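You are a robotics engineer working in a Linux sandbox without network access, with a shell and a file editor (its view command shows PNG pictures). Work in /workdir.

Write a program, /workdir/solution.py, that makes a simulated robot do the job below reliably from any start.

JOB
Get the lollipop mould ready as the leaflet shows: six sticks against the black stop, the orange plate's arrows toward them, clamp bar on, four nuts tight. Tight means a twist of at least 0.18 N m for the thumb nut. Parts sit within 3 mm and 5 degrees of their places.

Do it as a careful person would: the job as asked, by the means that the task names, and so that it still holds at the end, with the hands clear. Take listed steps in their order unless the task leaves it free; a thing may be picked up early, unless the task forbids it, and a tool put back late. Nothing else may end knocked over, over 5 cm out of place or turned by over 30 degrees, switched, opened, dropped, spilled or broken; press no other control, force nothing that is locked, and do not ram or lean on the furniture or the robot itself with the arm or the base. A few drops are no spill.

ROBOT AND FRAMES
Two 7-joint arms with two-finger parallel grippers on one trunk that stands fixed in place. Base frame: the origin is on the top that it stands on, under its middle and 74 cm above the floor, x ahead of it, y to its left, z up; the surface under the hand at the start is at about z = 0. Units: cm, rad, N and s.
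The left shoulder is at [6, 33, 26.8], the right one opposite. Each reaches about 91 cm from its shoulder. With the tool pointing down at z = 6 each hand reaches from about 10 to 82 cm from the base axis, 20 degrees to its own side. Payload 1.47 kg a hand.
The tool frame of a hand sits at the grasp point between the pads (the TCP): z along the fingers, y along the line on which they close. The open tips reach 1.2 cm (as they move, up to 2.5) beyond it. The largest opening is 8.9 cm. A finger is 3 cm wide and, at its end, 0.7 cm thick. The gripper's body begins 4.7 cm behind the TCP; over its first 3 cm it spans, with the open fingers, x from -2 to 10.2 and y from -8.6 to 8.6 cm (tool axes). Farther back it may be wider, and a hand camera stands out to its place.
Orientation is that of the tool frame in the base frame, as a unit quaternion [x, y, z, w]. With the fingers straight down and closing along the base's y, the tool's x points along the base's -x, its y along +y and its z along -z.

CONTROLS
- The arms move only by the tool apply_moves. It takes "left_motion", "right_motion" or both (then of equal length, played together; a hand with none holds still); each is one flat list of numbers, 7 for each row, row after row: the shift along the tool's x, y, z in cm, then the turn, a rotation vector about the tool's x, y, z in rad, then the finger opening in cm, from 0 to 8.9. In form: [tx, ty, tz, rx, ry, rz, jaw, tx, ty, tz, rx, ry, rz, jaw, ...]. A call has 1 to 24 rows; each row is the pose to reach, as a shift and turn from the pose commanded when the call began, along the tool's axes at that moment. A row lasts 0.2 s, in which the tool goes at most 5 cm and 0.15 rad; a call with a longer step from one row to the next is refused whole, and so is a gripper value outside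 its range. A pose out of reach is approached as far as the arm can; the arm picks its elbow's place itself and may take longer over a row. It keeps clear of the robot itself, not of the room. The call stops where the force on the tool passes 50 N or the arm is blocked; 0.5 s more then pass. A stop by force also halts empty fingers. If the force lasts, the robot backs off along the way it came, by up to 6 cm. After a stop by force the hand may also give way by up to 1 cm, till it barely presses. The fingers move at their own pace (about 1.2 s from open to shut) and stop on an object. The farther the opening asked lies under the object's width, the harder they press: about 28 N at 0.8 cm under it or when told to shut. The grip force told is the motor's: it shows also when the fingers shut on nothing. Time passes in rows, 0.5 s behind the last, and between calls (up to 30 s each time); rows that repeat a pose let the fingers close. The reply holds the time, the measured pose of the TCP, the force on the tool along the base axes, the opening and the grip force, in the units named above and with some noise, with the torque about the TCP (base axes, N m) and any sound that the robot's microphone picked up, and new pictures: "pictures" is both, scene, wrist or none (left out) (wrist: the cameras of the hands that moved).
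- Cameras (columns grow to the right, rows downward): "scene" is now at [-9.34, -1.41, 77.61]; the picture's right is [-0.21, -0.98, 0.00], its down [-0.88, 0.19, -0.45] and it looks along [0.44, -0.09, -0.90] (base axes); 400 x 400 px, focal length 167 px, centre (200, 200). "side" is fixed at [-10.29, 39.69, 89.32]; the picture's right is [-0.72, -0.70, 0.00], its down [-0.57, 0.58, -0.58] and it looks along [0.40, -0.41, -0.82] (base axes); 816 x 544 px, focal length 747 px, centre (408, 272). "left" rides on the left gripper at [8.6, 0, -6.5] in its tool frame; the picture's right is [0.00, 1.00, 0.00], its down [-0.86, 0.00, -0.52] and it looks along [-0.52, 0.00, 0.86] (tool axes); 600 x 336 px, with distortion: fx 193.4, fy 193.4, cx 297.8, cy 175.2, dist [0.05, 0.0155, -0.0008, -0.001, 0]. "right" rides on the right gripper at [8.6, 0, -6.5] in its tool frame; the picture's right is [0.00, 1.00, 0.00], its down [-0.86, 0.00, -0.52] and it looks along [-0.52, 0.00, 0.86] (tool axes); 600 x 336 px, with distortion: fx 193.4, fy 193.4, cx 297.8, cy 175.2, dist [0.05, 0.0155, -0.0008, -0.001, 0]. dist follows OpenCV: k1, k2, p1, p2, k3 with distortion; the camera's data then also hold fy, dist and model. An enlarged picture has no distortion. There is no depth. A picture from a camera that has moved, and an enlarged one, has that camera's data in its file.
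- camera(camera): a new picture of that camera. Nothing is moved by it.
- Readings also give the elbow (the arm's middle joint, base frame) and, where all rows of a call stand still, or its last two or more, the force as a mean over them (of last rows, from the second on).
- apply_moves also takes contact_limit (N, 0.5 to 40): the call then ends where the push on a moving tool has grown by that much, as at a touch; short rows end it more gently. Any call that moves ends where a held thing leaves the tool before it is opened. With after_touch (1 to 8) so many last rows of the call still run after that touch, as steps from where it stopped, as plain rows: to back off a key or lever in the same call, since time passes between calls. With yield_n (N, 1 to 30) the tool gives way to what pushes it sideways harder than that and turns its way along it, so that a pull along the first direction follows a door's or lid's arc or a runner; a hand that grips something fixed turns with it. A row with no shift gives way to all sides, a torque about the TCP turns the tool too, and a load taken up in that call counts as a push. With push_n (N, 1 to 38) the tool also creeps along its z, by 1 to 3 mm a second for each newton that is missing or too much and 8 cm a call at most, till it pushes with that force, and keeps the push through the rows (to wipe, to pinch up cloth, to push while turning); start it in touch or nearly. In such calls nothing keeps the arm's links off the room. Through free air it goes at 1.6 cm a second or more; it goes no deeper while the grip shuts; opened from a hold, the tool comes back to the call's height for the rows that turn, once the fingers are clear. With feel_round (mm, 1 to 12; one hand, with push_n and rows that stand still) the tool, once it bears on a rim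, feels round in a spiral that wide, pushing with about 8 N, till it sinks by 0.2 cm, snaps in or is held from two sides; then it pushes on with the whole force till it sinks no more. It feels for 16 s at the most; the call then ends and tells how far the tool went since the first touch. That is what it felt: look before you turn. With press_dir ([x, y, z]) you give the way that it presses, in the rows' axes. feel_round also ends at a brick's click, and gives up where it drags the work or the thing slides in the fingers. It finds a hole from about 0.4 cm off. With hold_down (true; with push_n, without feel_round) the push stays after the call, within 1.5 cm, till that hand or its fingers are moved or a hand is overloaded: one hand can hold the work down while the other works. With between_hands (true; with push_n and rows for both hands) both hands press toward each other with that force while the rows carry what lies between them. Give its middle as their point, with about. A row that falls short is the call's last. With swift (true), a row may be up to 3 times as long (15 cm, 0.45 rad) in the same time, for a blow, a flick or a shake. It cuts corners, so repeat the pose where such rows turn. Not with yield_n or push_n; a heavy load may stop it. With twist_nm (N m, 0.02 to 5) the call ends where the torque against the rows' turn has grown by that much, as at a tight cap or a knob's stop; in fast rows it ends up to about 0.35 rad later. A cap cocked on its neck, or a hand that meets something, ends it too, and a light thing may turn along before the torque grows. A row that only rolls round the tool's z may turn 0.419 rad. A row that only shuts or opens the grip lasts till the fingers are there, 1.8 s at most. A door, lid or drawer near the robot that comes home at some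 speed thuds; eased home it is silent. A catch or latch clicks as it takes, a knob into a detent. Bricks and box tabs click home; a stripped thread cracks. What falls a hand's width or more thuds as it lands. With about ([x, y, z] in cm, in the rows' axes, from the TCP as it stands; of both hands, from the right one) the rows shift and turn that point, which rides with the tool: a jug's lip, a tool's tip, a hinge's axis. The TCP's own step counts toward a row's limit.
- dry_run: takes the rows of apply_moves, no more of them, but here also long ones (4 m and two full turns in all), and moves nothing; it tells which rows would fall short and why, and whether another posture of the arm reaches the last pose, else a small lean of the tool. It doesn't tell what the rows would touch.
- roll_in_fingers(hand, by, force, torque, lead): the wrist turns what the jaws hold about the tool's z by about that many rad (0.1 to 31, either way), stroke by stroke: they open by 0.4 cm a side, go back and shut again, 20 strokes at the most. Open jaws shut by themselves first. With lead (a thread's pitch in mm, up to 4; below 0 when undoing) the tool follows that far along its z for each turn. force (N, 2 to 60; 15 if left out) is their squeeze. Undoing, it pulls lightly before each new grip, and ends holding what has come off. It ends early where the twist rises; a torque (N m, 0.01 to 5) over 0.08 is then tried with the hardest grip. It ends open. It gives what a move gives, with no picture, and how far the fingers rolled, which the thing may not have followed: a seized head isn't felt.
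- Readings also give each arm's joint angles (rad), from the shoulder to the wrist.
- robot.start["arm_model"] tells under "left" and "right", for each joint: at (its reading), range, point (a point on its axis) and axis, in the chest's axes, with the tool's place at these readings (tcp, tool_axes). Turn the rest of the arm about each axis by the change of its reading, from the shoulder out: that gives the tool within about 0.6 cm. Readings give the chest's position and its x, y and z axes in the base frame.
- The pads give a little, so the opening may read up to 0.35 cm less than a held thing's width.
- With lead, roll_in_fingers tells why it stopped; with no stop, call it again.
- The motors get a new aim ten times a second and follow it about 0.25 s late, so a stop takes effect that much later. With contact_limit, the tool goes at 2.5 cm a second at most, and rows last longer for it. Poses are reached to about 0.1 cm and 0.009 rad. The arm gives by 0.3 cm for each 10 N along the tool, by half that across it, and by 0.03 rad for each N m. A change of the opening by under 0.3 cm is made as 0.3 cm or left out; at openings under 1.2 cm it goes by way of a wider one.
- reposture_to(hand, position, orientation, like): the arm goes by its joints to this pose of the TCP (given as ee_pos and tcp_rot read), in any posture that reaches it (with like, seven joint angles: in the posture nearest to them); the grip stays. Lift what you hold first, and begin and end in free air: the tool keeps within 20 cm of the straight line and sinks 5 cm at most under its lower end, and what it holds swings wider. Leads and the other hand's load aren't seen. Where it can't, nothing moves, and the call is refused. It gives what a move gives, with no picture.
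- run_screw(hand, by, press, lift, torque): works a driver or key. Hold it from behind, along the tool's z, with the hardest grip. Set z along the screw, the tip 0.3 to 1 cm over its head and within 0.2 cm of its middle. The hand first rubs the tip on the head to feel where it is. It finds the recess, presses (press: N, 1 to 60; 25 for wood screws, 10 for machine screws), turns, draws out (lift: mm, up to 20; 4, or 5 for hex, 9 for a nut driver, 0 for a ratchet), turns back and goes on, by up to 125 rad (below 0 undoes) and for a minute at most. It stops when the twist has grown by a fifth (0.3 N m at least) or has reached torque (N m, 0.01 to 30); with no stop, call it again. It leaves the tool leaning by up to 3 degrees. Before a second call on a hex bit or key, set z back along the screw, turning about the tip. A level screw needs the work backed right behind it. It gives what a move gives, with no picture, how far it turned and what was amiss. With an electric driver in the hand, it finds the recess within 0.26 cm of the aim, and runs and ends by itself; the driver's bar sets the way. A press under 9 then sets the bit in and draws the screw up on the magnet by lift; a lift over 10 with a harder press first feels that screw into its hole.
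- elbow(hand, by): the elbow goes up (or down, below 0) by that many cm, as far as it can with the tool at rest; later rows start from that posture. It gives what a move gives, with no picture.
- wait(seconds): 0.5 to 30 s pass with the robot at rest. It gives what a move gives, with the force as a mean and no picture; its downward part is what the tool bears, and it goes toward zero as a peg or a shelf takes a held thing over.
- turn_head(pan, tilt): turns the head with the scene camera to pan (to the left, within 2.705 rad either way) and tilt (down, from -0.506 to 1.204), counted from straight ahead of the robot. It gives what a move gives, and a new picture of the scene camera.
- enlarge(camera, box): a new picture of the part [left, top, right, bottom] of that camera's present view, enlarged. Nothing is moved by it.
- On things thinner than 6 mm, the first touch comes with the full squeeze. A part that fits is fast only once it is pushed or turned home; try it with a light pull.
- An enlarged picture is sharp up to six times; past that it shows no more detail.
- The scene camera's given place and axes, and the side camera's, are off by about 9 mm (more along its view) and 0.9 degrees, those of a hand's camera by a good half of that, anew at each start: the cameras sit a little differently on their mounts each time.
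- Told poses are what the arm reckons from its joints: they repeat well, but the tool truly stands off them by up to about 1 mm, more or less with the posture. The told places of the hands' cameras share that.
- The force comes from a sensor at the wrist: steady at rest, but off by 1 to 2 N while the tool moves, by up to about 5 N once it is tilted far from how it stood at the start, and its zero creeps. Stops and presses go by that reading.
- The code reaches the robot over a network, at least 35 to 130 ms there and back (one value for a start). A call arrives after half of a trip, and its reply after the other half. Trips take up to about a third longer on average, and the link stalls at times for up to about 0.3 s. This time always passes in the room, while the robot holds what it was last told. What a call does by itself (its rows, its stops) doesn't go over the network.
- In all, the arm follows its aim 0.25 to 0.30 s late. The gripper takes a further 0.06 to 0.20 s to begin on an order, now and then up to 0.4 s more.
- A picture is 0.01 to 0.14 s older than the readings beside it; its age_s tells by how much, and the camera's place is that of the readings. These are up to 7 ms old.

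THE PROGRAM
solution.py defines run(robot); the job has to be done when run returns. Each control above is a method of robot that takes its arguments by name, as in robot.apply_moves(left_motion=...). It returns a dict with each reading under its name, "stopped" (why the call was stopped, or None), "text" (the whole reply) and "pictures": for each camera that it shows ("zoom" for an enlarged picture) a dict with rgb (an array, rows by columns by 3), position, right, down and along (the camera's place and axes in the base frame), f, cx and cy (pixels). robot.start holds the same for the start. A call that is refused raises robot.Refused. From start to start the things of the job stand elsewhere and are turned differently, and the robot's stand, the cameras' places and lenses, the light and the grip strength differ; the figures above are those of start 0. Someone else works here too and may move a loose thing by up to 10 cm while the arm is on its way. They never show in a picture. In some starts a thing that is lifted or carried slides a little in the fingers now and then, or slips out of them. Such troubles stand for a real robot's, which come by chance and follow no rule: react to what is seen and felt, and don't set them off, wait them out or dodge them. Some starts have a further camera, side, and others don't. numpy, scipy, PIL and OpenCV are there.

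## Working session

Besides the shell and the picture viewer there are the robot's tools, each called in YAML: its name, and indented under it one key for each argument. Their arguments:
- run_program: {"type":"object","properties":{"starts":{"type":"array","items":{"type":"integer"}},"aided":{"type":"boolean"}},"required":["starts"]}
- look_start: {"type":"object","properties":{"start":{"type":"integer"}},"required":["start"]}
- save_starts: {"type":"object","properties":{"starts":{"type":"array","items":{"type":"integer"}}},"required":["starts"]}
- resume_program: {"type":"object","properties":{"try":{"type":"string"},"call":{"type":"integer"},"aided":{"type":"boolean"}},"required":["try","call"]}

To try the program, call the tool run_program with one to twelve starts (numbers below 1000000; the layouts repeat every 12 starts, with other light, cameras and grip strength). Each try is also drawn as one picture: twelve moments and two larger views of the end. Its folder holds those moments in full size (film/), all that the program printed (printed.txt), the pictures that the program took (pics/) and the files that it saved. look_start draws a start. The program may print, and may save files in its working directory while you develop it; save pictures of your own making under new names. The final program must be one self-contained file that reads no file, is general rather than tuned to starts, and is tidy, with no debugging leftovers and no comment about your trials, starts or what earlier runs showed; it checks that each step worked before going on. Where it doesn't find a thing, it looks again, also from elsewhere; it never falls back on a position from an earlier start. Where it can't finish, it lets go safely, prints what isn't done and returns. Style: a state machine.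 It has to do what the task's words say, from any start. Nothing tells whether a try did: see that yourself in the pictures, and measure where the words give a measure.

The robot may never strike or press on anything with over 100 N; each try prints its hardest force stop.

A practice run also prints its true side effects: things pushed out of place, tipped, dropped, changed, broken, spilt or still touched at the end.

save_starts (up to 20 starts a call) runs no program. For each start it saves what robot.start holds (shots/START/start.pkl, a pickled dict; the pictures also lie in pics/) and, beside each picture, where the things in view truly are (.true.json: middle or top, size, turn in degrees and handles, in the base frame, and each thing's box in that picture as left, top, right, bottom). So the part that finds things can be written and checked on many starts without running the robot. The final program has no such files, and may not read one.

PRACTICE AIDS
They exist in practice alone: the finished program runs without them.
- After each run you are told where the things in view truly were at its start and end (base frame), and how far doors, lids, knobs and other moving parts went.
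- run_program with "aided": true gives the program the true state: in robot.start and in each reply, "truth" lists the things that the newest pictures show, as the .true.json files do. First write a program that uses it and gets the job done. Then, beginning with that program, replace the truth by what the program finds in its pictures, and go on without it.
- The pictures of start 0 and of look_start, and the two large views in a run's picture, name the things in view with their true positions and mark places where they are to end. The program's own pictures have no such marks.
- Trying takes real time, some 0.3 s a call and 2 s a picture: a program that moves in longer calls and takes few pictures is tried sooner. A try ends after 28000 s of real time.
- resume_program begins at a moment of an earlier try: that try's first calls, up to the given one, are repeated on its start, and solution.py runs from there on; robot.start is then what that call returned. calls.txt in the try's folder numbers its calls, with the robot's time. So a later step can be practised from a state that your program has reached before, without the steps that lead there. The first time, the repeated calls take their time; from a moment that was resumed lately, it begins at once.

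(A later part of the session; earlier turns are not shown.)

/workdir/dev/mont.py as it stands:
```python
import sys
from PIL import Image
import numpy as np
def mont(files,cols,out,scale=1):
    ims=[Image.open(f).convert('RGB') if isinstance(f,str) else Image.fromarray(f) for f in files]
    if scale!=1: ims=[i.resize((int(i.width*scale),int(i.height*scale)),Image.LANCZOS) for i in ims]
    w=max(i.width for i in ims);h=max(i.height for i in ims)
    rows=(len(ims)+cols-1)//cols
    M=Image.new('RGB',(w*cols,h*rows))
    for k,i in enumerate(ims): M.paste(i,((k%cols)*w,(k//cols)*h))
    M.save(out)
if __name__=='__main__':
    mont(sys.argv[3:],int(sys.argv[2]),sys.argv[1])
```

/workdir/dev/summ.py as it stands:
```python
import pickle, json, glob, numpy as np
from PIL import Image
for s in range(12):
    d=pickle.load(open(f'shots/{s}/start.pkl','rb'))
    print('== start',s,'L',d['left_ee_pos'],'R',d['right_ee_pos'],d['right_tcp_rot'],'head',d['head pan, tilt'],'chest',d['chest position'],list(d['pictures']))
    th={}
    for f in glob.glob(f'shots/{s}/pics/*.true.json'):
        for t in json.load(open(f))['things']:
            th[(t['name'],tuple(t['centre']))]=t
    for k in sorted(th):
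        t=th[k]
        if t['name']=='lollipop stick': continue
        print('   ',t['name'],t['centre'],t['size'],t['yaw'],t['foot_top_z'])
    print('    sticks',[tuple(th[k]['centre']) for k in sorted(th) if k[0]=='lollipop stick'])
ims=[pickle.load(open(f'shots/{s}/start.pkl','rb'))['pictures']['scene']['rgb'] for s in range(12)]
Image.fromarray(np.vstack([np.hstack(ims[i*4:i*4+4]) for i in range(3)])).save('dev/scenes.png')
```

View /workdir/runs/006_start3/film.png

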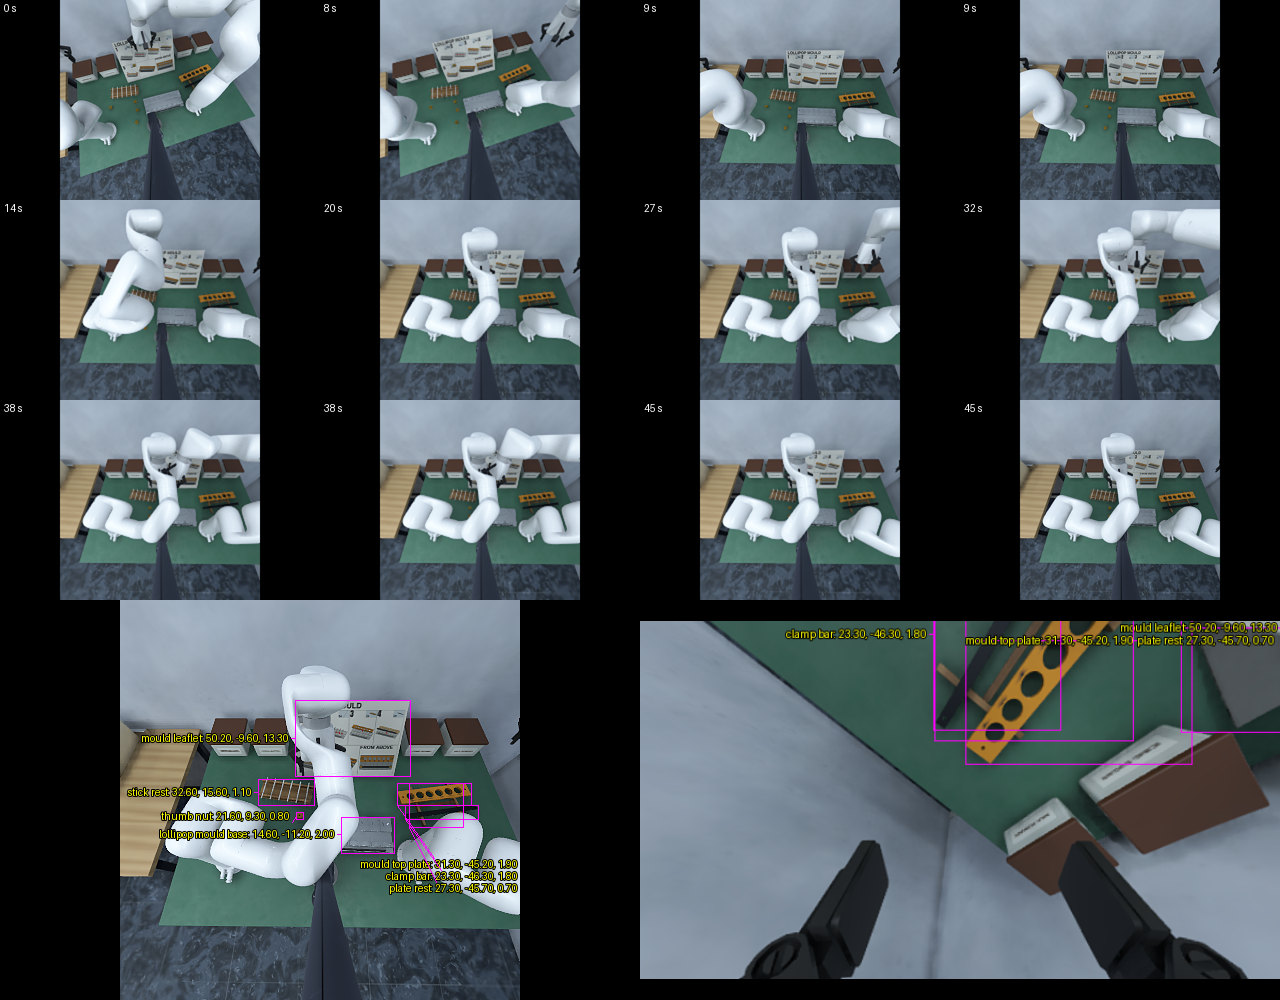

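```bash
cd /workdir; ls; ls dev runs; cat dev/xlib.py; cat dev/efit.py; cat dev/fit1.py; python3 dev/summ.py
```

```text
dev
pics
runs
shots
solution.py
start0
dev:
b0.png
b1.png
b2.png
efit.py
fit0.py
fit1.pkl
fit1.py
grid.py
m1.png
m2.png
m3.png
mont.py
ortho.py
scenes.png
showlog.py
summ.py
xlib.py

runs:
002_start0
003_start0
004_start0
005_start0
006_start1
006_start10
006_start2
006_start3
006_start6
006_start9
import numpy as np, os, pickle, json
from scipy.spatial.transform import Rotation as Rot
def down(yaw, pitch=0, roll=0):
    return Rot.from_euler('z', yaw) * Rot.from_quat([0,1,0,0]) * Rot.from_euler('y',pitch)* Rot.from_euler('x',roll)
LOG=[]
def save():
    pickle.dump(LOG,open('log.pkl','wb'))
class Arm:
    def __init__(s, robot, hand):
        s.r=robot; s.h=hand
        s.p=np.array(robot.start[hand+'_ee_pos'],float); s.R=Rot.from_quat(robot.start[hand+'_tcp_rot']); s.jaw=8.9
        s.rep=robot.start
    def go(s,p,R=None,jaw=None,step=4,**kw):
        p=np.array(p,float); R=s.R if R is None else R; jaw=s.jaw if jaw is None else jaw
        d=s.R.inv().apply(p-s.p); rv=(s.R.inv()*R).as_rotvec()
        n=int(max(1,np.ceil(np.linalg.norm(d)/step),np.ceil(np.linalg.norm(rv)/0.14)))
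        rows=[]
        for i in range(1,n+1): rows+=list(d*i/n)+list(rv*i/n)+[jaw]
        rep=s.r.apply_moves(**{s.h+'_motion':[float(x) for x in rows]},**kw)
        s.p=p;s.R=R;s.jaw=jaw;s.rep=rep
        m=np.array(rep[s.h+'_ee_pos']); Rm=Rot.from_quat(rep[s.h+'_tcp_rot'])
        print(s.h,np.round(p,2),'err',np.round(m-p,2),np.round((Rm*R.inv()).as_rotvec(),4),rep['stopped'],rep[s.h+'_contact_force'],rep[s.h+'_grip_width'],rep[s.h+'_joint angles'])
        if rep['stopped'] or np.linalg.norm(m-p)>0.3 or (Rm*R.inv()).magnitude()>0.02: s.p=m; s.R=Rm; print('SHORT',rep['text'].split('head pan')[-1])
        return rep
    def look(s,target,dist,yaw,pitch=0,roll=0):
        R=down(yaw,pitch,roll)
        cam=np.array(target)-dist*R.apply([-0.5165,0,0.8562])
        return s.go(cam-R.apply([8.6,0,-6.5]),R)
    def zoom(s,box,tag=''):
        rep=s.r.enlarge(camera=s.h,box=[int(b) for b in box])
        LOG.append(dict(tag=tag,hand=s.h,pic=rep['pictures']['zoom'],box=box,rep={k:v for k,v in s.rep.items() if k not in('pictures',)}))
        return rep
    def cam(s,tag=''):
        rep=s.r.camera(camera=s.h)
        LOG.append(dict(tag=tag,hand=s.h,pic=rep['pictures'][s.h],box=None,rep={k:v for k,v in s.rep.items() if k not in('pictures',)}))
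        return rep
import pickle, numpy as np, cv2, sys
from PIL import Image
from scipy.spatial.transform import Rotation as Rot
from scipy.optimize import least_squares
from scipy.ndimage import map_coordinates
def seg(a,b,step=0.4,trim=0.12):
    a=np.array(a,float);b=np.array(b,float);L=np.linalg.norm(b-a);t=(b-a)/L
    return a,b,t
def proj(p,c,Rc,P):
    q=(P-c)@Rc
    return np.c_[p['f']*q[:,0]/q[:,2]+p['cx']-0.5,p['f']*q[:,1]/q[:,2]+p['cy']-0.5],q[:,2]
def line(a,b,n,tag):
    a=np.array(a,float);b=np.array(b,float);s=(np.arange(n)+0.5)/n
    return a+(b-a)*s[:,None],np.tile((b-a)/np.linalg.norm(b-a),(n,1)),[tag]*n
def circle(c,r,n,tag,a0=0,a1=2*np.pi):
    a=a0+(a1-a0)*(np.arange(n)+0.5)/n
    return np.array(c)+r*np.c_[np.cos(a),np.sin(a),0*a],np.c_[-np.sin(a),np.cos(a),0*a],[tag]*n
def cat(L):
    return np.vstack([l[0] for l in L]),np.vstack([l[1] for l in L]),np.array(sum([l[2] for l in L],[]))
def search(img,uv,nrm,rng,sig=0.8):
    g=cv2.GaussianBlur(np.sqrt(img.astype(np.float32)/255),(0,0),sig)
    s=np.arange(-rng-1,rng+1.01,0.5)
    tan=np.c_[-nrm[:,1],nrm[:,0]]
    prof=0
    for k in (-2,-1,0,1,2):
        xy=uv[:,None]+s[None,:,None]*nrm[:,None]+k*tan[:,None]
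        prof=prof+np.stack([map_coordinates(g[...,c],[xy[...,1],xy[...,0]],order=1,mode='nearest') for c in range(3)],-1)/5
    d=np.linalg.norm(prof[:,2:]-prof[:,:-2],axis=-1); s=s[1:-1]
    i=np.argmax(d[:,1:-1]*np.exp(-0.5*(s[1:-1]/rng)**2),1)+1
    r=np.arange(len(i));a,b,c=d[r,i-1],d[r,i],d[r,i+1]
    ok=(b>=a)&(b>=c)
    off=s[i]+0.5*np.clip(0.5*(a-c)/np.minimum(a-2*b+c,-1e-9),-1,1)
    return off,b*ok
import sys; sys.path.insert(0,'dev')
from efit import *
from mont import mont
log=pickle.load(open('runs/003_start0/log.pkl','rb'))
base=[e for e in log if e['tag']=='base']
G=dict(pitch=4.0,zs=1.0,zb=1.85,xb0=1.1,xb1=6.7,xc=3.9,rc=1.6,xs0=-6.7,xk0=-4.9,xk1=-3.1,zk=2.2,wk=0.55,xt0=-6.6,xt1=-6.2,zt=2.3,yt=11.3,gw=0.33,sx0=-4.0,sx1=3.9,sy=13.1,sz=3.8,sr=0.18,yk=14.5,ys=14.5)
def model(g):
    L=[]
    H=14.5
    L+=[line([g['xb1'],-H,g['zb']],[g['xb1'],H,g['zb']],50,'bfar'),line([g['xs0'],-g['ys'],g['zs']],[g['xs0'],g['ys'],g['zs']],50,'snear')]
    for s in(-1,1):
        L+=[line([g['xb0'],s*H,g['zb']],[g['xb1'],s*H,g['zb']],16,'bend'),line([g['xk1']+.6,s*g['ys'],g['zs']],[g['xb0']-.6,s*g['ys'],g['zs']],10,'send'),line([g['xs0'],s*g['ys'],g['zs']],[g['xk0']-.5,s*g['ys'],g['zs']],5,'send'),
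            line([g['xk0'],s*g['yk'],g['zk']],[g['xk1'],s*g['yk'],g['zk']],6,'kend'),line([g['xt0'],s*g['yt'],g['zt']],[g['xt1'],s*g['yt'],g['zt']],3,'tend')]
        L+=[circle([g['sx0'],s*g['sy'],g['sz']],g['sr'],12,'stud'),circle([g['sx1'],s*g['sy'],g['sz']],g['sr'],12,'stud')]
        L+=[line([g[k],s*10.8,g['zk']],[g[k],s*14.3,g['zk']],8,'klong') for k in('xk0','xk1')]
        L+=[line([g['xb0'],s*10.8,g['zb']],[g['xb0'],s*14.3,g['zb']],8,'bnear')]
    L+=[line([g[k],-11,g['zt']],[g[k],11,g['zt']],30,'tlong') for k in('xt0','xt1')]
    for i in range(6):
        y=(i-2.5)*g["pitch"]
        L+=[circle([g['xc'],y,g['zb']],g['rc'],24,'cav',-2.7,2.7)]
        for s in(-1,1):
            L+=[line([g['xk0'],y+s*g['wk'],g['zk']],[g['xk1'],y+s*g['wk'],g['zk']],5,'slot'),line([g['xb0'],y+s*g['gw'],g['zb']],[g['xb0']+1.3,y+s*g['gw'],g['zb']],4,'groove')]
        if i<5:
            L+=[line([g[k],y+.7,g['zk']],[g[k],y+3.3,g['zk']],5,'klong') for k in('xk0','xk1')]+[line([g['xb0'],y+.5,g['zb']],[g['xb0'],y+3.5,g['zb']],5,'bnear')]
    return cat(L)
Rm=Rot.from_euler('z',np.radians(-1)).as_matrix();tm=np.array([18.7,-8.5,0])
def cam(p,x):
    Rc=Rm.T@np.array([p['right'],p['down'],p['along']]).T
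    return Rm.T@(p['position']-tm)+Rc@x[:3], Rc@Rot.from_rotvec(x[3:6]).as_matrix()
keys=[k for k in G if k not in('xc','zb')]
nv=len(base)//5
x=np.r_[np.tile([0,0.1,0.5,0,0,0.005],nv),[G[k] for k in keys]]; x0=x.copy()
def gg(x): return {**G,**dict(zip(keys,x[6*nv:]))}
for it,rng in enumerate([20,14,8,6,5,4,3,2.5,2,2]):
    P,T,tags=model(gg(x));obs=[]
    for k,e in enumerate(base):
        p=e['pic'];c,Rc=cam(p,x[6*(k//5):]);uv,z=proj(p,c,Rc,P);u2,_=proj(p,c,Rc,P+T*0.01)
        t=u2-uv;t/=np.linalg.norm(t,axis=1)[:,None];n=np.c_[-t[:,1],t[:,0]]
        h,w=p['rgb'].shape[:2];m=(uv[:,0]>5)&(uv[:,0]<w-5)&(uv[:,1]>5)&(uv[:,1]<h-5)
        if it<3: m&=np.isin(tags,['bfar','bend','send','snear','kend','cav'])
        i=np.nonzero(m)[0]
        off,st=search(p['rgb'],uv[i],n[i],rng);ok=st>0.015
        obs.append((i[ok],uv[i][ok]+off[ok,None]*n[i][ok],n[i][ok]))
    def res(x):
        P,T,_=model(gg(x));r=[]
        for k,e in enumerate(base):
            p=e['pic'];c,Rc=cam(p,x[6*(k//5):]);i,q,n=obs[k];uv,z=proj(p,c,Rc,P[i]);r.append(((uv-q)*n).sum(1))
        return np.concatenate(r+[(x[6*nv:]-x0[6*nv:])*(300 if it<3 else 10),(x[:6*nv]-x0[:6*nv])*np.tile([1,1,1,30,30,30],nv)])
    s=least_squares(res,x,loss='cauchy',f_scale=max(0.4,rng/6),max_nfev=8,x_scale='jac');x=s.x
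    print(it,np.median(abs(s.fun)))
print({k:round(float(v),3) for k,v in gg(x).items()});print(np.round(x[:6*nv].reshape(-1,6),4))
pickle.dump((x,gg(x)),open('dev/fit1.pkl','wb'))
ims=[]
P,T,tags=model(gg(x))
for k in(1,2,11,13,17,32):
    p=base[k]['pic'];c,Rc=cam(p,x[6*(k//5):]);uv,z=proj(p,c,Rc,P);im=cv2.resize(p['rgb'],None,fx=1.5,fy=1.5,interpolation=cv2.INTER_CUBIC)
    for u in uv: cv2.circle(im,tuple(np.round(((u+0.5)*1.5-0.5)*8).astype(int).tolist()),8,(255,0,0),-1,cv2.LINE_AA,3)
    ims.append(im)
mont(ims,2,'dev/m1.png')
== start 0 L [39.47, 24.07, 34.02] R [45.39, -9.03, 25.46] [0.001, 1.0, 0.0, 0.0] head [-0.209, 1.11] chest [-0.01, 0.01, 26.8] ['scene', 'right', 'left', 'side']
    clamp bar [24.3, -40.3, 1.8] [29.0, 1.8, 0.7] -114.0 [1.4, 2.1]
    cocoa butter tub [63.5, 23.5, 4.8] [14.8, 14.8, 9.6] -90.0 [0.0, 9.6]
    lollipop mould base [18.7, -8.5, 2.0] [29.0, 13.4, 3.9] -91.0 [0.0, 3.9]
    mould leaflet [52.0, -7.2, 13.3] [42.0, 19.3, 26.5] -90.0 [0.0, 26.5]
    mould top plate [31.6, -43.6, 1.9] [29.0, 5.6, 1.0] -114.0 [1.4, 2.4]
    stick rest [34.0, 15.2, 1.1] [22.0, 8.0, 2.1] -80.0 [0.0, 2.1]
    thumb nut [16.9, 14.9, 0.8] [2.6, 2.6, 1.5] -102.0 [0.0, 1.5]
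    thumb nut [19.2, 9.8, 0.8] [2.6, 2.6, 1.5] -81.0 [0.0, 1.5]
    thumb nut [30.4, 30.5, 0.8] [2.6, 2.6, 1.5] -100.0 [0.0, 1.5]
    thumb nut [35.3, -2.0, 0.8] [2.6, 2.6, 1.5] -116.0 [0.0, 1.5]
    sticks [(32.4, 24.1, 1.9), (33.0, 20.5, 1.9), (33.7, 17.0, 1.9), (34.3, 13.5, 1.9), (34.9, 9.9, 1.9), (35.6, 6.4, 1.9)]
== start 1 L [40.19, 39.87, 26.8] R [53.84, -5.89, 26.31] [0.0, 1.0, 0.0, 0.0] head [-0.258, 1.18] chest [0.0, -0.01, 26.8] ['scene', 'right', 'left', 'side']
    clamp bar [22.2, -38.5, 1.8] [29.0, 1.8, 0.7] -108.0 [1.4, 2.1]
    cocoa butter tub [63.5, 28.5, 4.8] [14.8, 14.8, 9.6] -90.0 [0.0, 9.6]
    lollipop mould base [18.7, -3.6, 2.0] [29.0, 13.4, 3.9] -100.0 [0.0, 3.9]
    mould leaflet [60.7, -4.7, 13.3] [42.0, 19.3, 26.5] -85.0 [0.0, 26.5]
    mould top plate [29.8, -41.0, 1.9] [29.0, 5.6, 1.0] -108.0 [1.4, 2.4]
    sprinkles tub [63.5, 47.0, 4.8] [14.8, 14.8, 9.6] -90.0 [0.0, 9.6]
    thumb nut [14.8, 25.9, 0.8] [2.6, 2.6, 1.5] -57.0 [0.0, 1.5]
    thumb nut [23.6, 16.7, 0.8] [2.6, 2.6, 1.5] -103.0 [0.0, 1.5]
    thumb nut [25.6, 24.6, 0.8] [2.6, 2.6, 1.5] -109.0 [0.0, 1.5]
    thumb nut [29.8, 30.9, 0.8] [2.6, 2.6, 1.5] -88.0 [0.0, 1.5]
    sticks [(34.6, 24.9, 1.9), (34.7, 17.7, 1.9), (34.7, 21.3, 1.9), (34.8, 10.5, 1.9), (34.8, 14.1, 1.9), (34.9, 6.9, 1.9)]
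== start 2 L [34.21, 36.65, 34.32] R [46.24, 1.75, 34.93] [0.001, 1.0, 0.0, 0.0] head [-0.192, 1.051] chest [0.01, -0.01, 26.79] ['scene', 'right', 'left', 'side']
    clamp bar [18.8, -39.8, 1.8] [29.0, 1.8, 0.7] -96.0 [1.4, 2.1]
    cocoa butter tub [63.5, 28.5, 4.8] [14.8, 14.8, 9.6] -90.0 [0.0, 9.6]
    lollipop mould base [20.2, -4.6, 2.0] [29.0, 13.4, 3.9] -99.0 [0.0, 3.9]
    mould leaflet [60.3, -3.2, 13.3] [42.0, 19.3, 26.5] -95.0 [0.0, 26.5]
    mould top plate [26.8, -40.6, 1.9] [29.0, 5.6, 1.0] -96.0 [1.4, 2.4]
    stick rest [37.1, 26.2, 1.1] [22.0, 8.0, 2.1] -66.0 [0.0, 2.1]
    thumb nut [15.7, 15.8, 0.8] [2.6, 2.6, 1.5] -50.0 [0.0, 1.5]
    thumb nut [22.5, 35.5, 0.8] [2.6, 2.6, 1.5] -94.0 [0.0, 1.5]
    thumb nut [25.0, 26.0, 0.8] [2.6, 2.6, 1.5] -106.0 [0.0, 1.5]
    thumb nut [26.0, 17.5, 0.8] [2.6, 2.6, 1.5] -89.0 [0.0, 1.5]
    sticks [(33.5, 34.6, 1.9), (35.0, 31.3, 1.9), (36.4, 27.9, 1.9), (37.8, 24.6, 1.9), (39.3, 21.3, 1.9), (40.7, 18.0, 1.9)]
== start 3 L [42.47, 36.52, 31.96] R [45.62, -7.67, 26.67] [0.0, 1.0, 0.001, 0.0] head [-0.312, 1.201] chest [0.01, 0.0, 26.8] ['scene', 'right', 'left', 'side']
    clamp bar [23.3, -46.3, 1.8] [29.0, 1.8, 0.7] -82.0 [1.4, 2.1]
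    cocoa butter tub [58.5, 23.5, 4.8] [14.8, 14.8, 9.6] -90.0 [0.0, 9.6]
    lollipop mould base [14.6, -11.2, 2.0] [29.0, 13.4, 3.9] -92.0 [0.0, 3.9]
    mould leaflet [50.2, -9.6, 13.3] [42.0, 19.3, 26.5] -90.0 [0.0, 26.5]
    mould top plate [31.3, -45.2, 1.9] [29.0, 5.6, 1.0] -82.0 [1.4, 2.4]
    sprinkles tub [58.5, 42.0, 4.8] [14.8, 14.8, 9.6] -90.0 [0.0, 9.6]
    thumb nut [6.0, 11.8, 0.8] [2.6, 2.6, 1.5] -51.0 [0.0, 1.5]
    thumb nut [14.7, 9.2, 0.8] [2.6, 2.6, 1.5] -101.0 [0.0, 1.5]
    thumb nut [21.6, 9.3, 0.8] [2.6, 2.6, 1.5] -98.0 [0.0, 1.5]
    thumb nut [22.8, 28.1, 0.8] [2.6, 2.6, 1.5] -113.0 [0.0, 1.5]
    sticks [(31.3, 6.7, 1.9), (31.8, 10.3, 1.9), (32.3, 13.8, 1.9), (32.8, 17.4, 1.9), (33.4, 21.0, 1.9), (33.9, 24.5, 1.9)]
== start 4 L [41.15, 21.24, 30.25] R [36.79, -13.45, 34.91] [0.0, 1.0, 0.0, 0.0] head [-0.335, 1.127] chest [-0.0, -0.01, 26.79] ['scene', 'right', 'left', 'side']
    clamp bar [22.9, -50.2, 1.8] [29.0, 1.8, 0.7] -102.0 [1.4, 2.1]
    cocoa butter tub [63.5, 18.5, 4.8] [14.8, 14.8, 9.6] -90.0 [0.0, 9.6]
    lollipop mould base [19.2, -13.4, 2.0] [29.0, 13.4, 3.9] -92.0 [0.0, 3.9]
    mould leaflet [55.5, -14.9, 13.3] [42.0, 19.3, 26.5] -88.0 [0.0, 26.5]
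    mould top plate [30.7, -51.8, 1.9] [29.0, 5.6, 1.0] -102.0 [1.4, 2.4]
    stick rest [35.3, 16.4, 1.1] [22.0, 8.0, 2.1] -79.0 [0.0, 2.1]
    thumb nut [14.8, 12.9, 0.8] [2.6, 2.6, 1.5] -93.0 [0.0, 1.5]
    thumb nut [17.9, 25.0, 0.8] [2.6, 2.6, 1.5] -103.0 [0.0, 1.5]
    thumb nut [20.2, 14.3, 0.8] [2.6, 2.6, 1.5] -62.0 [0.0, 1.5]
    thumb nut [36.0, -6.7, 0.8] [2.6, 2.6, 1.5] -59.0 [0.0, 1.5]
    sticks [(33.6, 25.3, 1.9), (34.3, 21.8, 1.9), (35.0, 18.2, 1.9), (35.7, 14.7, 1.9), (36.3, 11.2, 1.9), (37.0, 7.6, 1.9)]
== start 5 L [32.0, 44.87, 26.35] R [45.64, 7.55, 24.51] [0.0, 1.0, 0.0, 0.0] head [-0.194, 1.114] chest [-0.0, -0.0, 26.8] ['scene', 'right', 'left', 'side']
    clamp bar [22.3, -39.6, 1.8] [29.0, 1.8, 0.7] -79.0 [1.4, 2.1]
    cocoa butter tub [58.5, 28.5, 4.8] [14.8, 14.8, 9.6] -90.0 [0.0, 9.6]
    lollipop mould base [15.8, -3.9, 2.0] [29.0, 13.4, 3.9] -84.0 [0.0, 3.9]
    mould leaflet [51.9, -6.1, 13.3] [42.0, 19.3, 26.5] -87.0 [0.0, 26.5]
    mould top plate [30.1, -38.1, 1.9] [29.0, 5.6, 1.0] -79.0 [1.4, 2.4]
    stick rest [31.9, 18.2, 1.1] [22.0, 8.0, 2.1] -95.0 [0.0, 2.1]
    thumb nut [6.6, 14.8, 0.8] [2.6, 2.6, 1.5] -87.0 [0.0, 1.5]
    thumb nut [12.5, 15.6, 0.8] [2.6, 2.6, 1.5] -117.0 [0.0, 1.5]
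    thumb nut [21.8, 18.6, 0.8] [2.6, 2.6, 1.5] -94.0 [0.0, 1.5]
    thumb nut [29.3, 34.0, 0.8] [2.6, 2.6, 1.5] -98.0 [0.0, 1.5]
    sticks [(31.1, 9.3, 1.9), (31.4, 12.9, 1.9), (31.7, 16.5, 1.9), (32.0, 20.0, 1.9), (32.3, 23.6, 1.9), (32.7, 27.2, 1.9)]
== start 6 L [39.31, 32.71, 32.73] R [38.98, -3.58, 32.32] [0.0, 1.0, 0.0, 0.0] head [-0.26, 1.161] chest [0.0, -0.0, 26.79] ['scene', 'right', 'left', 'side']
    clamp bar [19.5, -42.1, 1.8] [29.0, 1.8, 0.7] -85.0 [1.4, 2.1]
    cocoa butter tub [63.5, 23.5, 4.8] [14.8, 14.8, 9.6] -90.0 [0.0, 9.6]
    lollipop mould base [26.2, -8.7, 2.0] [29.0, 13.4, 3.9] -85.0 [0.0, 3.9]
    mould leaflet [55.1, -9.4, 13.3] [42.0, 19.3, 26.5] -74.0 [0.0, 26.5]
    mould top plate [27.4, -41.4, 1.9] [29.0, 5.6, 1.0] -85.0 [1.4, 2.4]
    stick rest [33.5, 19.0, 1.1] [22.0, 8.0, 2.1] -90.0 [0.0, 2.1]
    thumb nut [13.0, 24.0, 0.8] [2.6, 2.6, 1.5] -103.0 [0.0, 1.5]
    thumb nut [14.6, 11.6, 0.8] [2.6, 2.6, 1.5] -82.0 [0.0, 1.5]
    thumb nut [14.6, 17.3, 0.8] [2.6, 2.6, 1.5] -93.0 [0.0, 1.5]
    thumb nut [25.2, 12.9, 0.8] [2.6, 2.6, 1.5] -116.0 [0.0, 1.5]
    sticks [(33.5, 10.1, 1.9), (33.5, 13.7, 1.9), (33.5, 17.3, 1.9), (33.5, 20.9, 1.9), (33.5, 24.5, 1.9), (33.5, 28.1, 1.9)]
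== start 7 L [41.41, 42.23, 28.99] R [46.19, -2.97, 29.42] [-0.001, 1.0, -0.001, 0.002] head [-0.304, 0.922] chest [0.0, 0.0, 26.8] ['scene', 'right', 'left', 'side']
    clamp bar [21.5, -49.0, 1.8] [29.0, 1.8, 0.7] -66.0 [1.4, 2.1]
    lollipop mould base [25.3, -9.9, 2.0] [29.0, 13.4, 3.9] -83.0 [0.0, 3.9]
    mould leaflet [61.9, -10.2, 13.3] [42.0, 19.3, 26.5] -93.0 [0.0, 26.5]
    mould top plate [28.8, -45.7, 1.9] [29.0, 5.6, 1.0] -66.0 [1.4, 2.4]
    sprinkles tub [68.5, 42.0, 4.8] [14.8, 14.8, 9.6] -90.0 [0.0, 9.6]
    stick rest [38.9, 20.7, 1.1] [22.0, 8.0, 2.1] -82.0 [0.0, 2.1]
    thumb nut [20.3, 14.7, 0.8] [2.6, 2.6, 1.5] -99.0 [0.0, 1.5]
    thumb nut [21.1, 32.1, 0.8] [2.6, 2.6, 1.5] -63.0 [0.0, 1.5]
    thumb nut [22.0, 9.7, 0.8] [2.6, 2.6, 1.5] -69.0 [0.0, 1.5]
    thumb nut [23.3, 23.8, 0.8] [2.6, 2.6, 1.5] -66.0 [0.0, 1.5]
    sticks [(37.6, 29.6, 1.9), (38.1, 26.1, 1.9), (38.6, 22.5, 1.9), (39.1, 18.9, 1.9), (39.6, 15.4, 1.9), (40.2, 11.8, 1.9)]
== start 8 L [39.91, 50.14, 29.1] R [38.97, 3.7, 30.64] [0.001, 1.0, 0.0, 0.0] head [-0.185, 1.152] chest [-0.02, 0.01, 26.79] ['scene', 'right', 'left', 'side']
    clamp bar [26.3, -39.5, 1.8] [29.0, 1.8, 0.7] -103.0 [1.4, 2.1]
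    lollipop mould base [25.6, -6.0, 2.0] [29.0, 13.4, 3.9] -100.0 [0.0, 3.9]
    mould leaflet [52.1, -2.5, 13.3] [42.0, 19.3, 26.5] -92.0 [0.0, 26.5]
    mould top plate [34.1, -41.4, 1.9] [29.0, 5.6, 1.0] -103.0 [1.4, 2.4]
    sprinkles tub [63.5, 47.0, 4.8] [14.8, 14.8, 9.6] -90.0 [0.0, 9.6]
    stick rest [33.6, 23.0, 1.1] [22.0, 8.0, 2.1] -85.0 [0.0, 2.1]
    thumb nut [12.7, 13.5, 0.8] [2.6, 2.6, 1.5] -100.0 [0.0, 1.5]
    thumb nut [12.7, 24.6, 0.8] [2.6, 2.6, 1.5] -109.0 [0.0, 1.5]
    thumb nut [21.2, 29.1, 0.8] [2.6, 2.6, 1.5] -104.0 [0.0, 1.5]
    thumb nut [24.7, 15.7, 0.8] [2.6, 2.6, 1.5] -99.0 [0.0, 1.5]
    sticks [(32.8, 32.1, 1.9), (33.1, 28.5, 1.9), (33.4, 24.9, 1.9), (33.8, 21.3, 1.9), (34.1, 17.7, 1.9), (34.4, 14.1, 1.9)]
== start 9 L [35.3, 29.92, 34.78] R [37.89, -9.94, 34.28] [0.0, 1.0, 0.0, 0.0] head [-0.335, 1.098] chest [-0.01, -0.01, 26.82] ['scene', 'right', 'left', 'side']
    clamp bar [20.7, -48.5, 1.8] [29.0, 1.8, 0.7] -67.0 [1.4, 2.1]
    lollipop mould base [23.3, -8.5, 2.0] [29.0, 13.4, 3.9] -82.0 [0.0, 3.9]
    mould leaflet [65.5, -8.5, 13.3] [42.0, 19.3, 26.5] -96.0 [0.0, 26.5]
    mould top plate [28.1, -45.3, 1.9] [29.0, 5.6, 1.0] -67.0 [1.4, 2.4]
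    stick rest [42.5, 14.6, 1.1] [22.0, 8.0, 2.1] -62.0 [0.0, 2.1]
    thumb nut [17.5, 16.0, 0.8] [2.6, 2.6, 1.5] -62.0 [0.0, 1.5]
    thumb nut [20.9, 28.6, 0.8] [2.6, 2.6, 1.5] -85.0 [0.0, 1.5]
    thumb nut [24.5, 18.0, 0.8] [2.6, 2.6, 1.5] -94.0 [0.0, 1.5]
    thumb nut [24.8, 10.4, 0.8] [2.6, 2.6, 1.5] -84.0 [0.0, 1.5]
    sticks [(38.3, 22.6, 1.9), (40.0, 19.4, 1.9), (41.7, 16.3, 1.9), (43.4, 13.1, 1.9), (45.0, 9.9, 1.9), (46.7, 6.7, 1.9)]
== start 10 L [34.97, 47.96, 34.84] R [49.84, 0.92, 26.07] [0.001, 1.0, 0.0, 0.0] head [0.213, 1.129] chest [-0.01, 0.0, 26.8] ['scene', 'right', 'left', 'side']
    clamp bar [14.0, -18.9, 1.8] [29.0, 1.8, 0.7] -91.0 [1.4, 2.1]
    icing sugar tub [63.5, -18.5, 4.8] [14.8, 14.8, 9.6] -90.0 [0.0, 9.6]
    lollipop mould base [20.1, 14.7, 2.0] [29.0, 13.4, 3.9] -96.0 [0.0, 3.9]
    mould leaflet [52.8, 18.1, 13.3] [42.0, 19.3, 26.5] -92.0 [0.0, 26.5]
    mould top plate [22.0, -18.9, 1.9] [29.0, 5.6, 1.0] -91.0 [1.4, 2.4]
    stick rest [35.1, 46.6, 1.1] [22.0, 8.0, 2.1] -94.0 [0.0, 2.1]
    thumb nut [16.7, 35.5, 0.8] [2.6, 2.6, 1.5] -68.0 [0.0, 1.5]
    thumb nut [18.9, 42.1, 0.8] [2.6, 2.6, 1.5] -109.0 [0.0, 1.5]
    thumb nut [19.0, 48.4, 0.8] [2.6, 2.6, 1.5] -73.0 [0.0, 1.5]
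    thumb nut [31.7, 25.3, 0.8] [2.6, 2.6, 1.5] -88.0 [0.0, 1.5]
    sticks [(34.5, 37.7, 1.9), (34.7, 41.3, 1.9), (35.0, 44.9, 1.9), (35.3, 48.4, 1.9), (35.5, 52.0, 1.9), (35.8, 55.6, 1.9)]
== start 11 L [46.18, 26.5, 25.07] R [43.86, -14.82, 29.66] [0.001, 1.0, 0.0, 0.0] head [-0.222, 1.077] chest [-0.01, -0.01, 26.8] ['scene', 'right', 'left', 'side']
    clamp bar [35.6, -41.9, 1.8] [29.0, 1.8, 0.7] -111.0 [1.4, 2.1]
    cocoa butter tub [68.5, 23.5, 4.8] [14.8, 14.8, 9.6] -90.0 [0.0, 9.6]
    lollipop mould base [25.6, -10.1, 2.0] [29.0, 13.4, 3.9] -81.0 [0.0, 3.9]
    mould leaflet [63.9, -6.9, 13.3] [42.0, 19.3, 26.5] -89.0 [0.0, 26.5]
    mould top plate [43.0, -44.8, 1.9] [29.0, 5.6, 1.0] -111.0 [1.4, 2.4]
    stick rest [43.8, 6.7, 1.1] [22.0, 8.0, 2.1] -78.0 [0.0, 2.1]
    thumb nut [16.9, 29.6, 0.8] [2.6, 2.6, 1.5] -85.0 [0.0, 1.5]
    thumb nut [24.7, 13.5, 0.8] [2.6, 2.6, 1.5] -102.0 [0.0, 1.5]
    thumb nut [33.1, 10.7, 0.8] [2.6, 2.6, 1.5] -89.0 [0.0, 1.5]
    thumb nut [35.9, 22.2, 0.8] [2.6, 2.6, 1.5] -52.0 [0.0, 1.5]
    sticks [(42.0, 15.6, 1.9), (42.7, 12.1, 1.9), (43.5, 8.6, 1.9), (44.2, 5.0, 1.9), (44.9, 1.5, 1.9), (45.7, -2.0, 1.9)]
```

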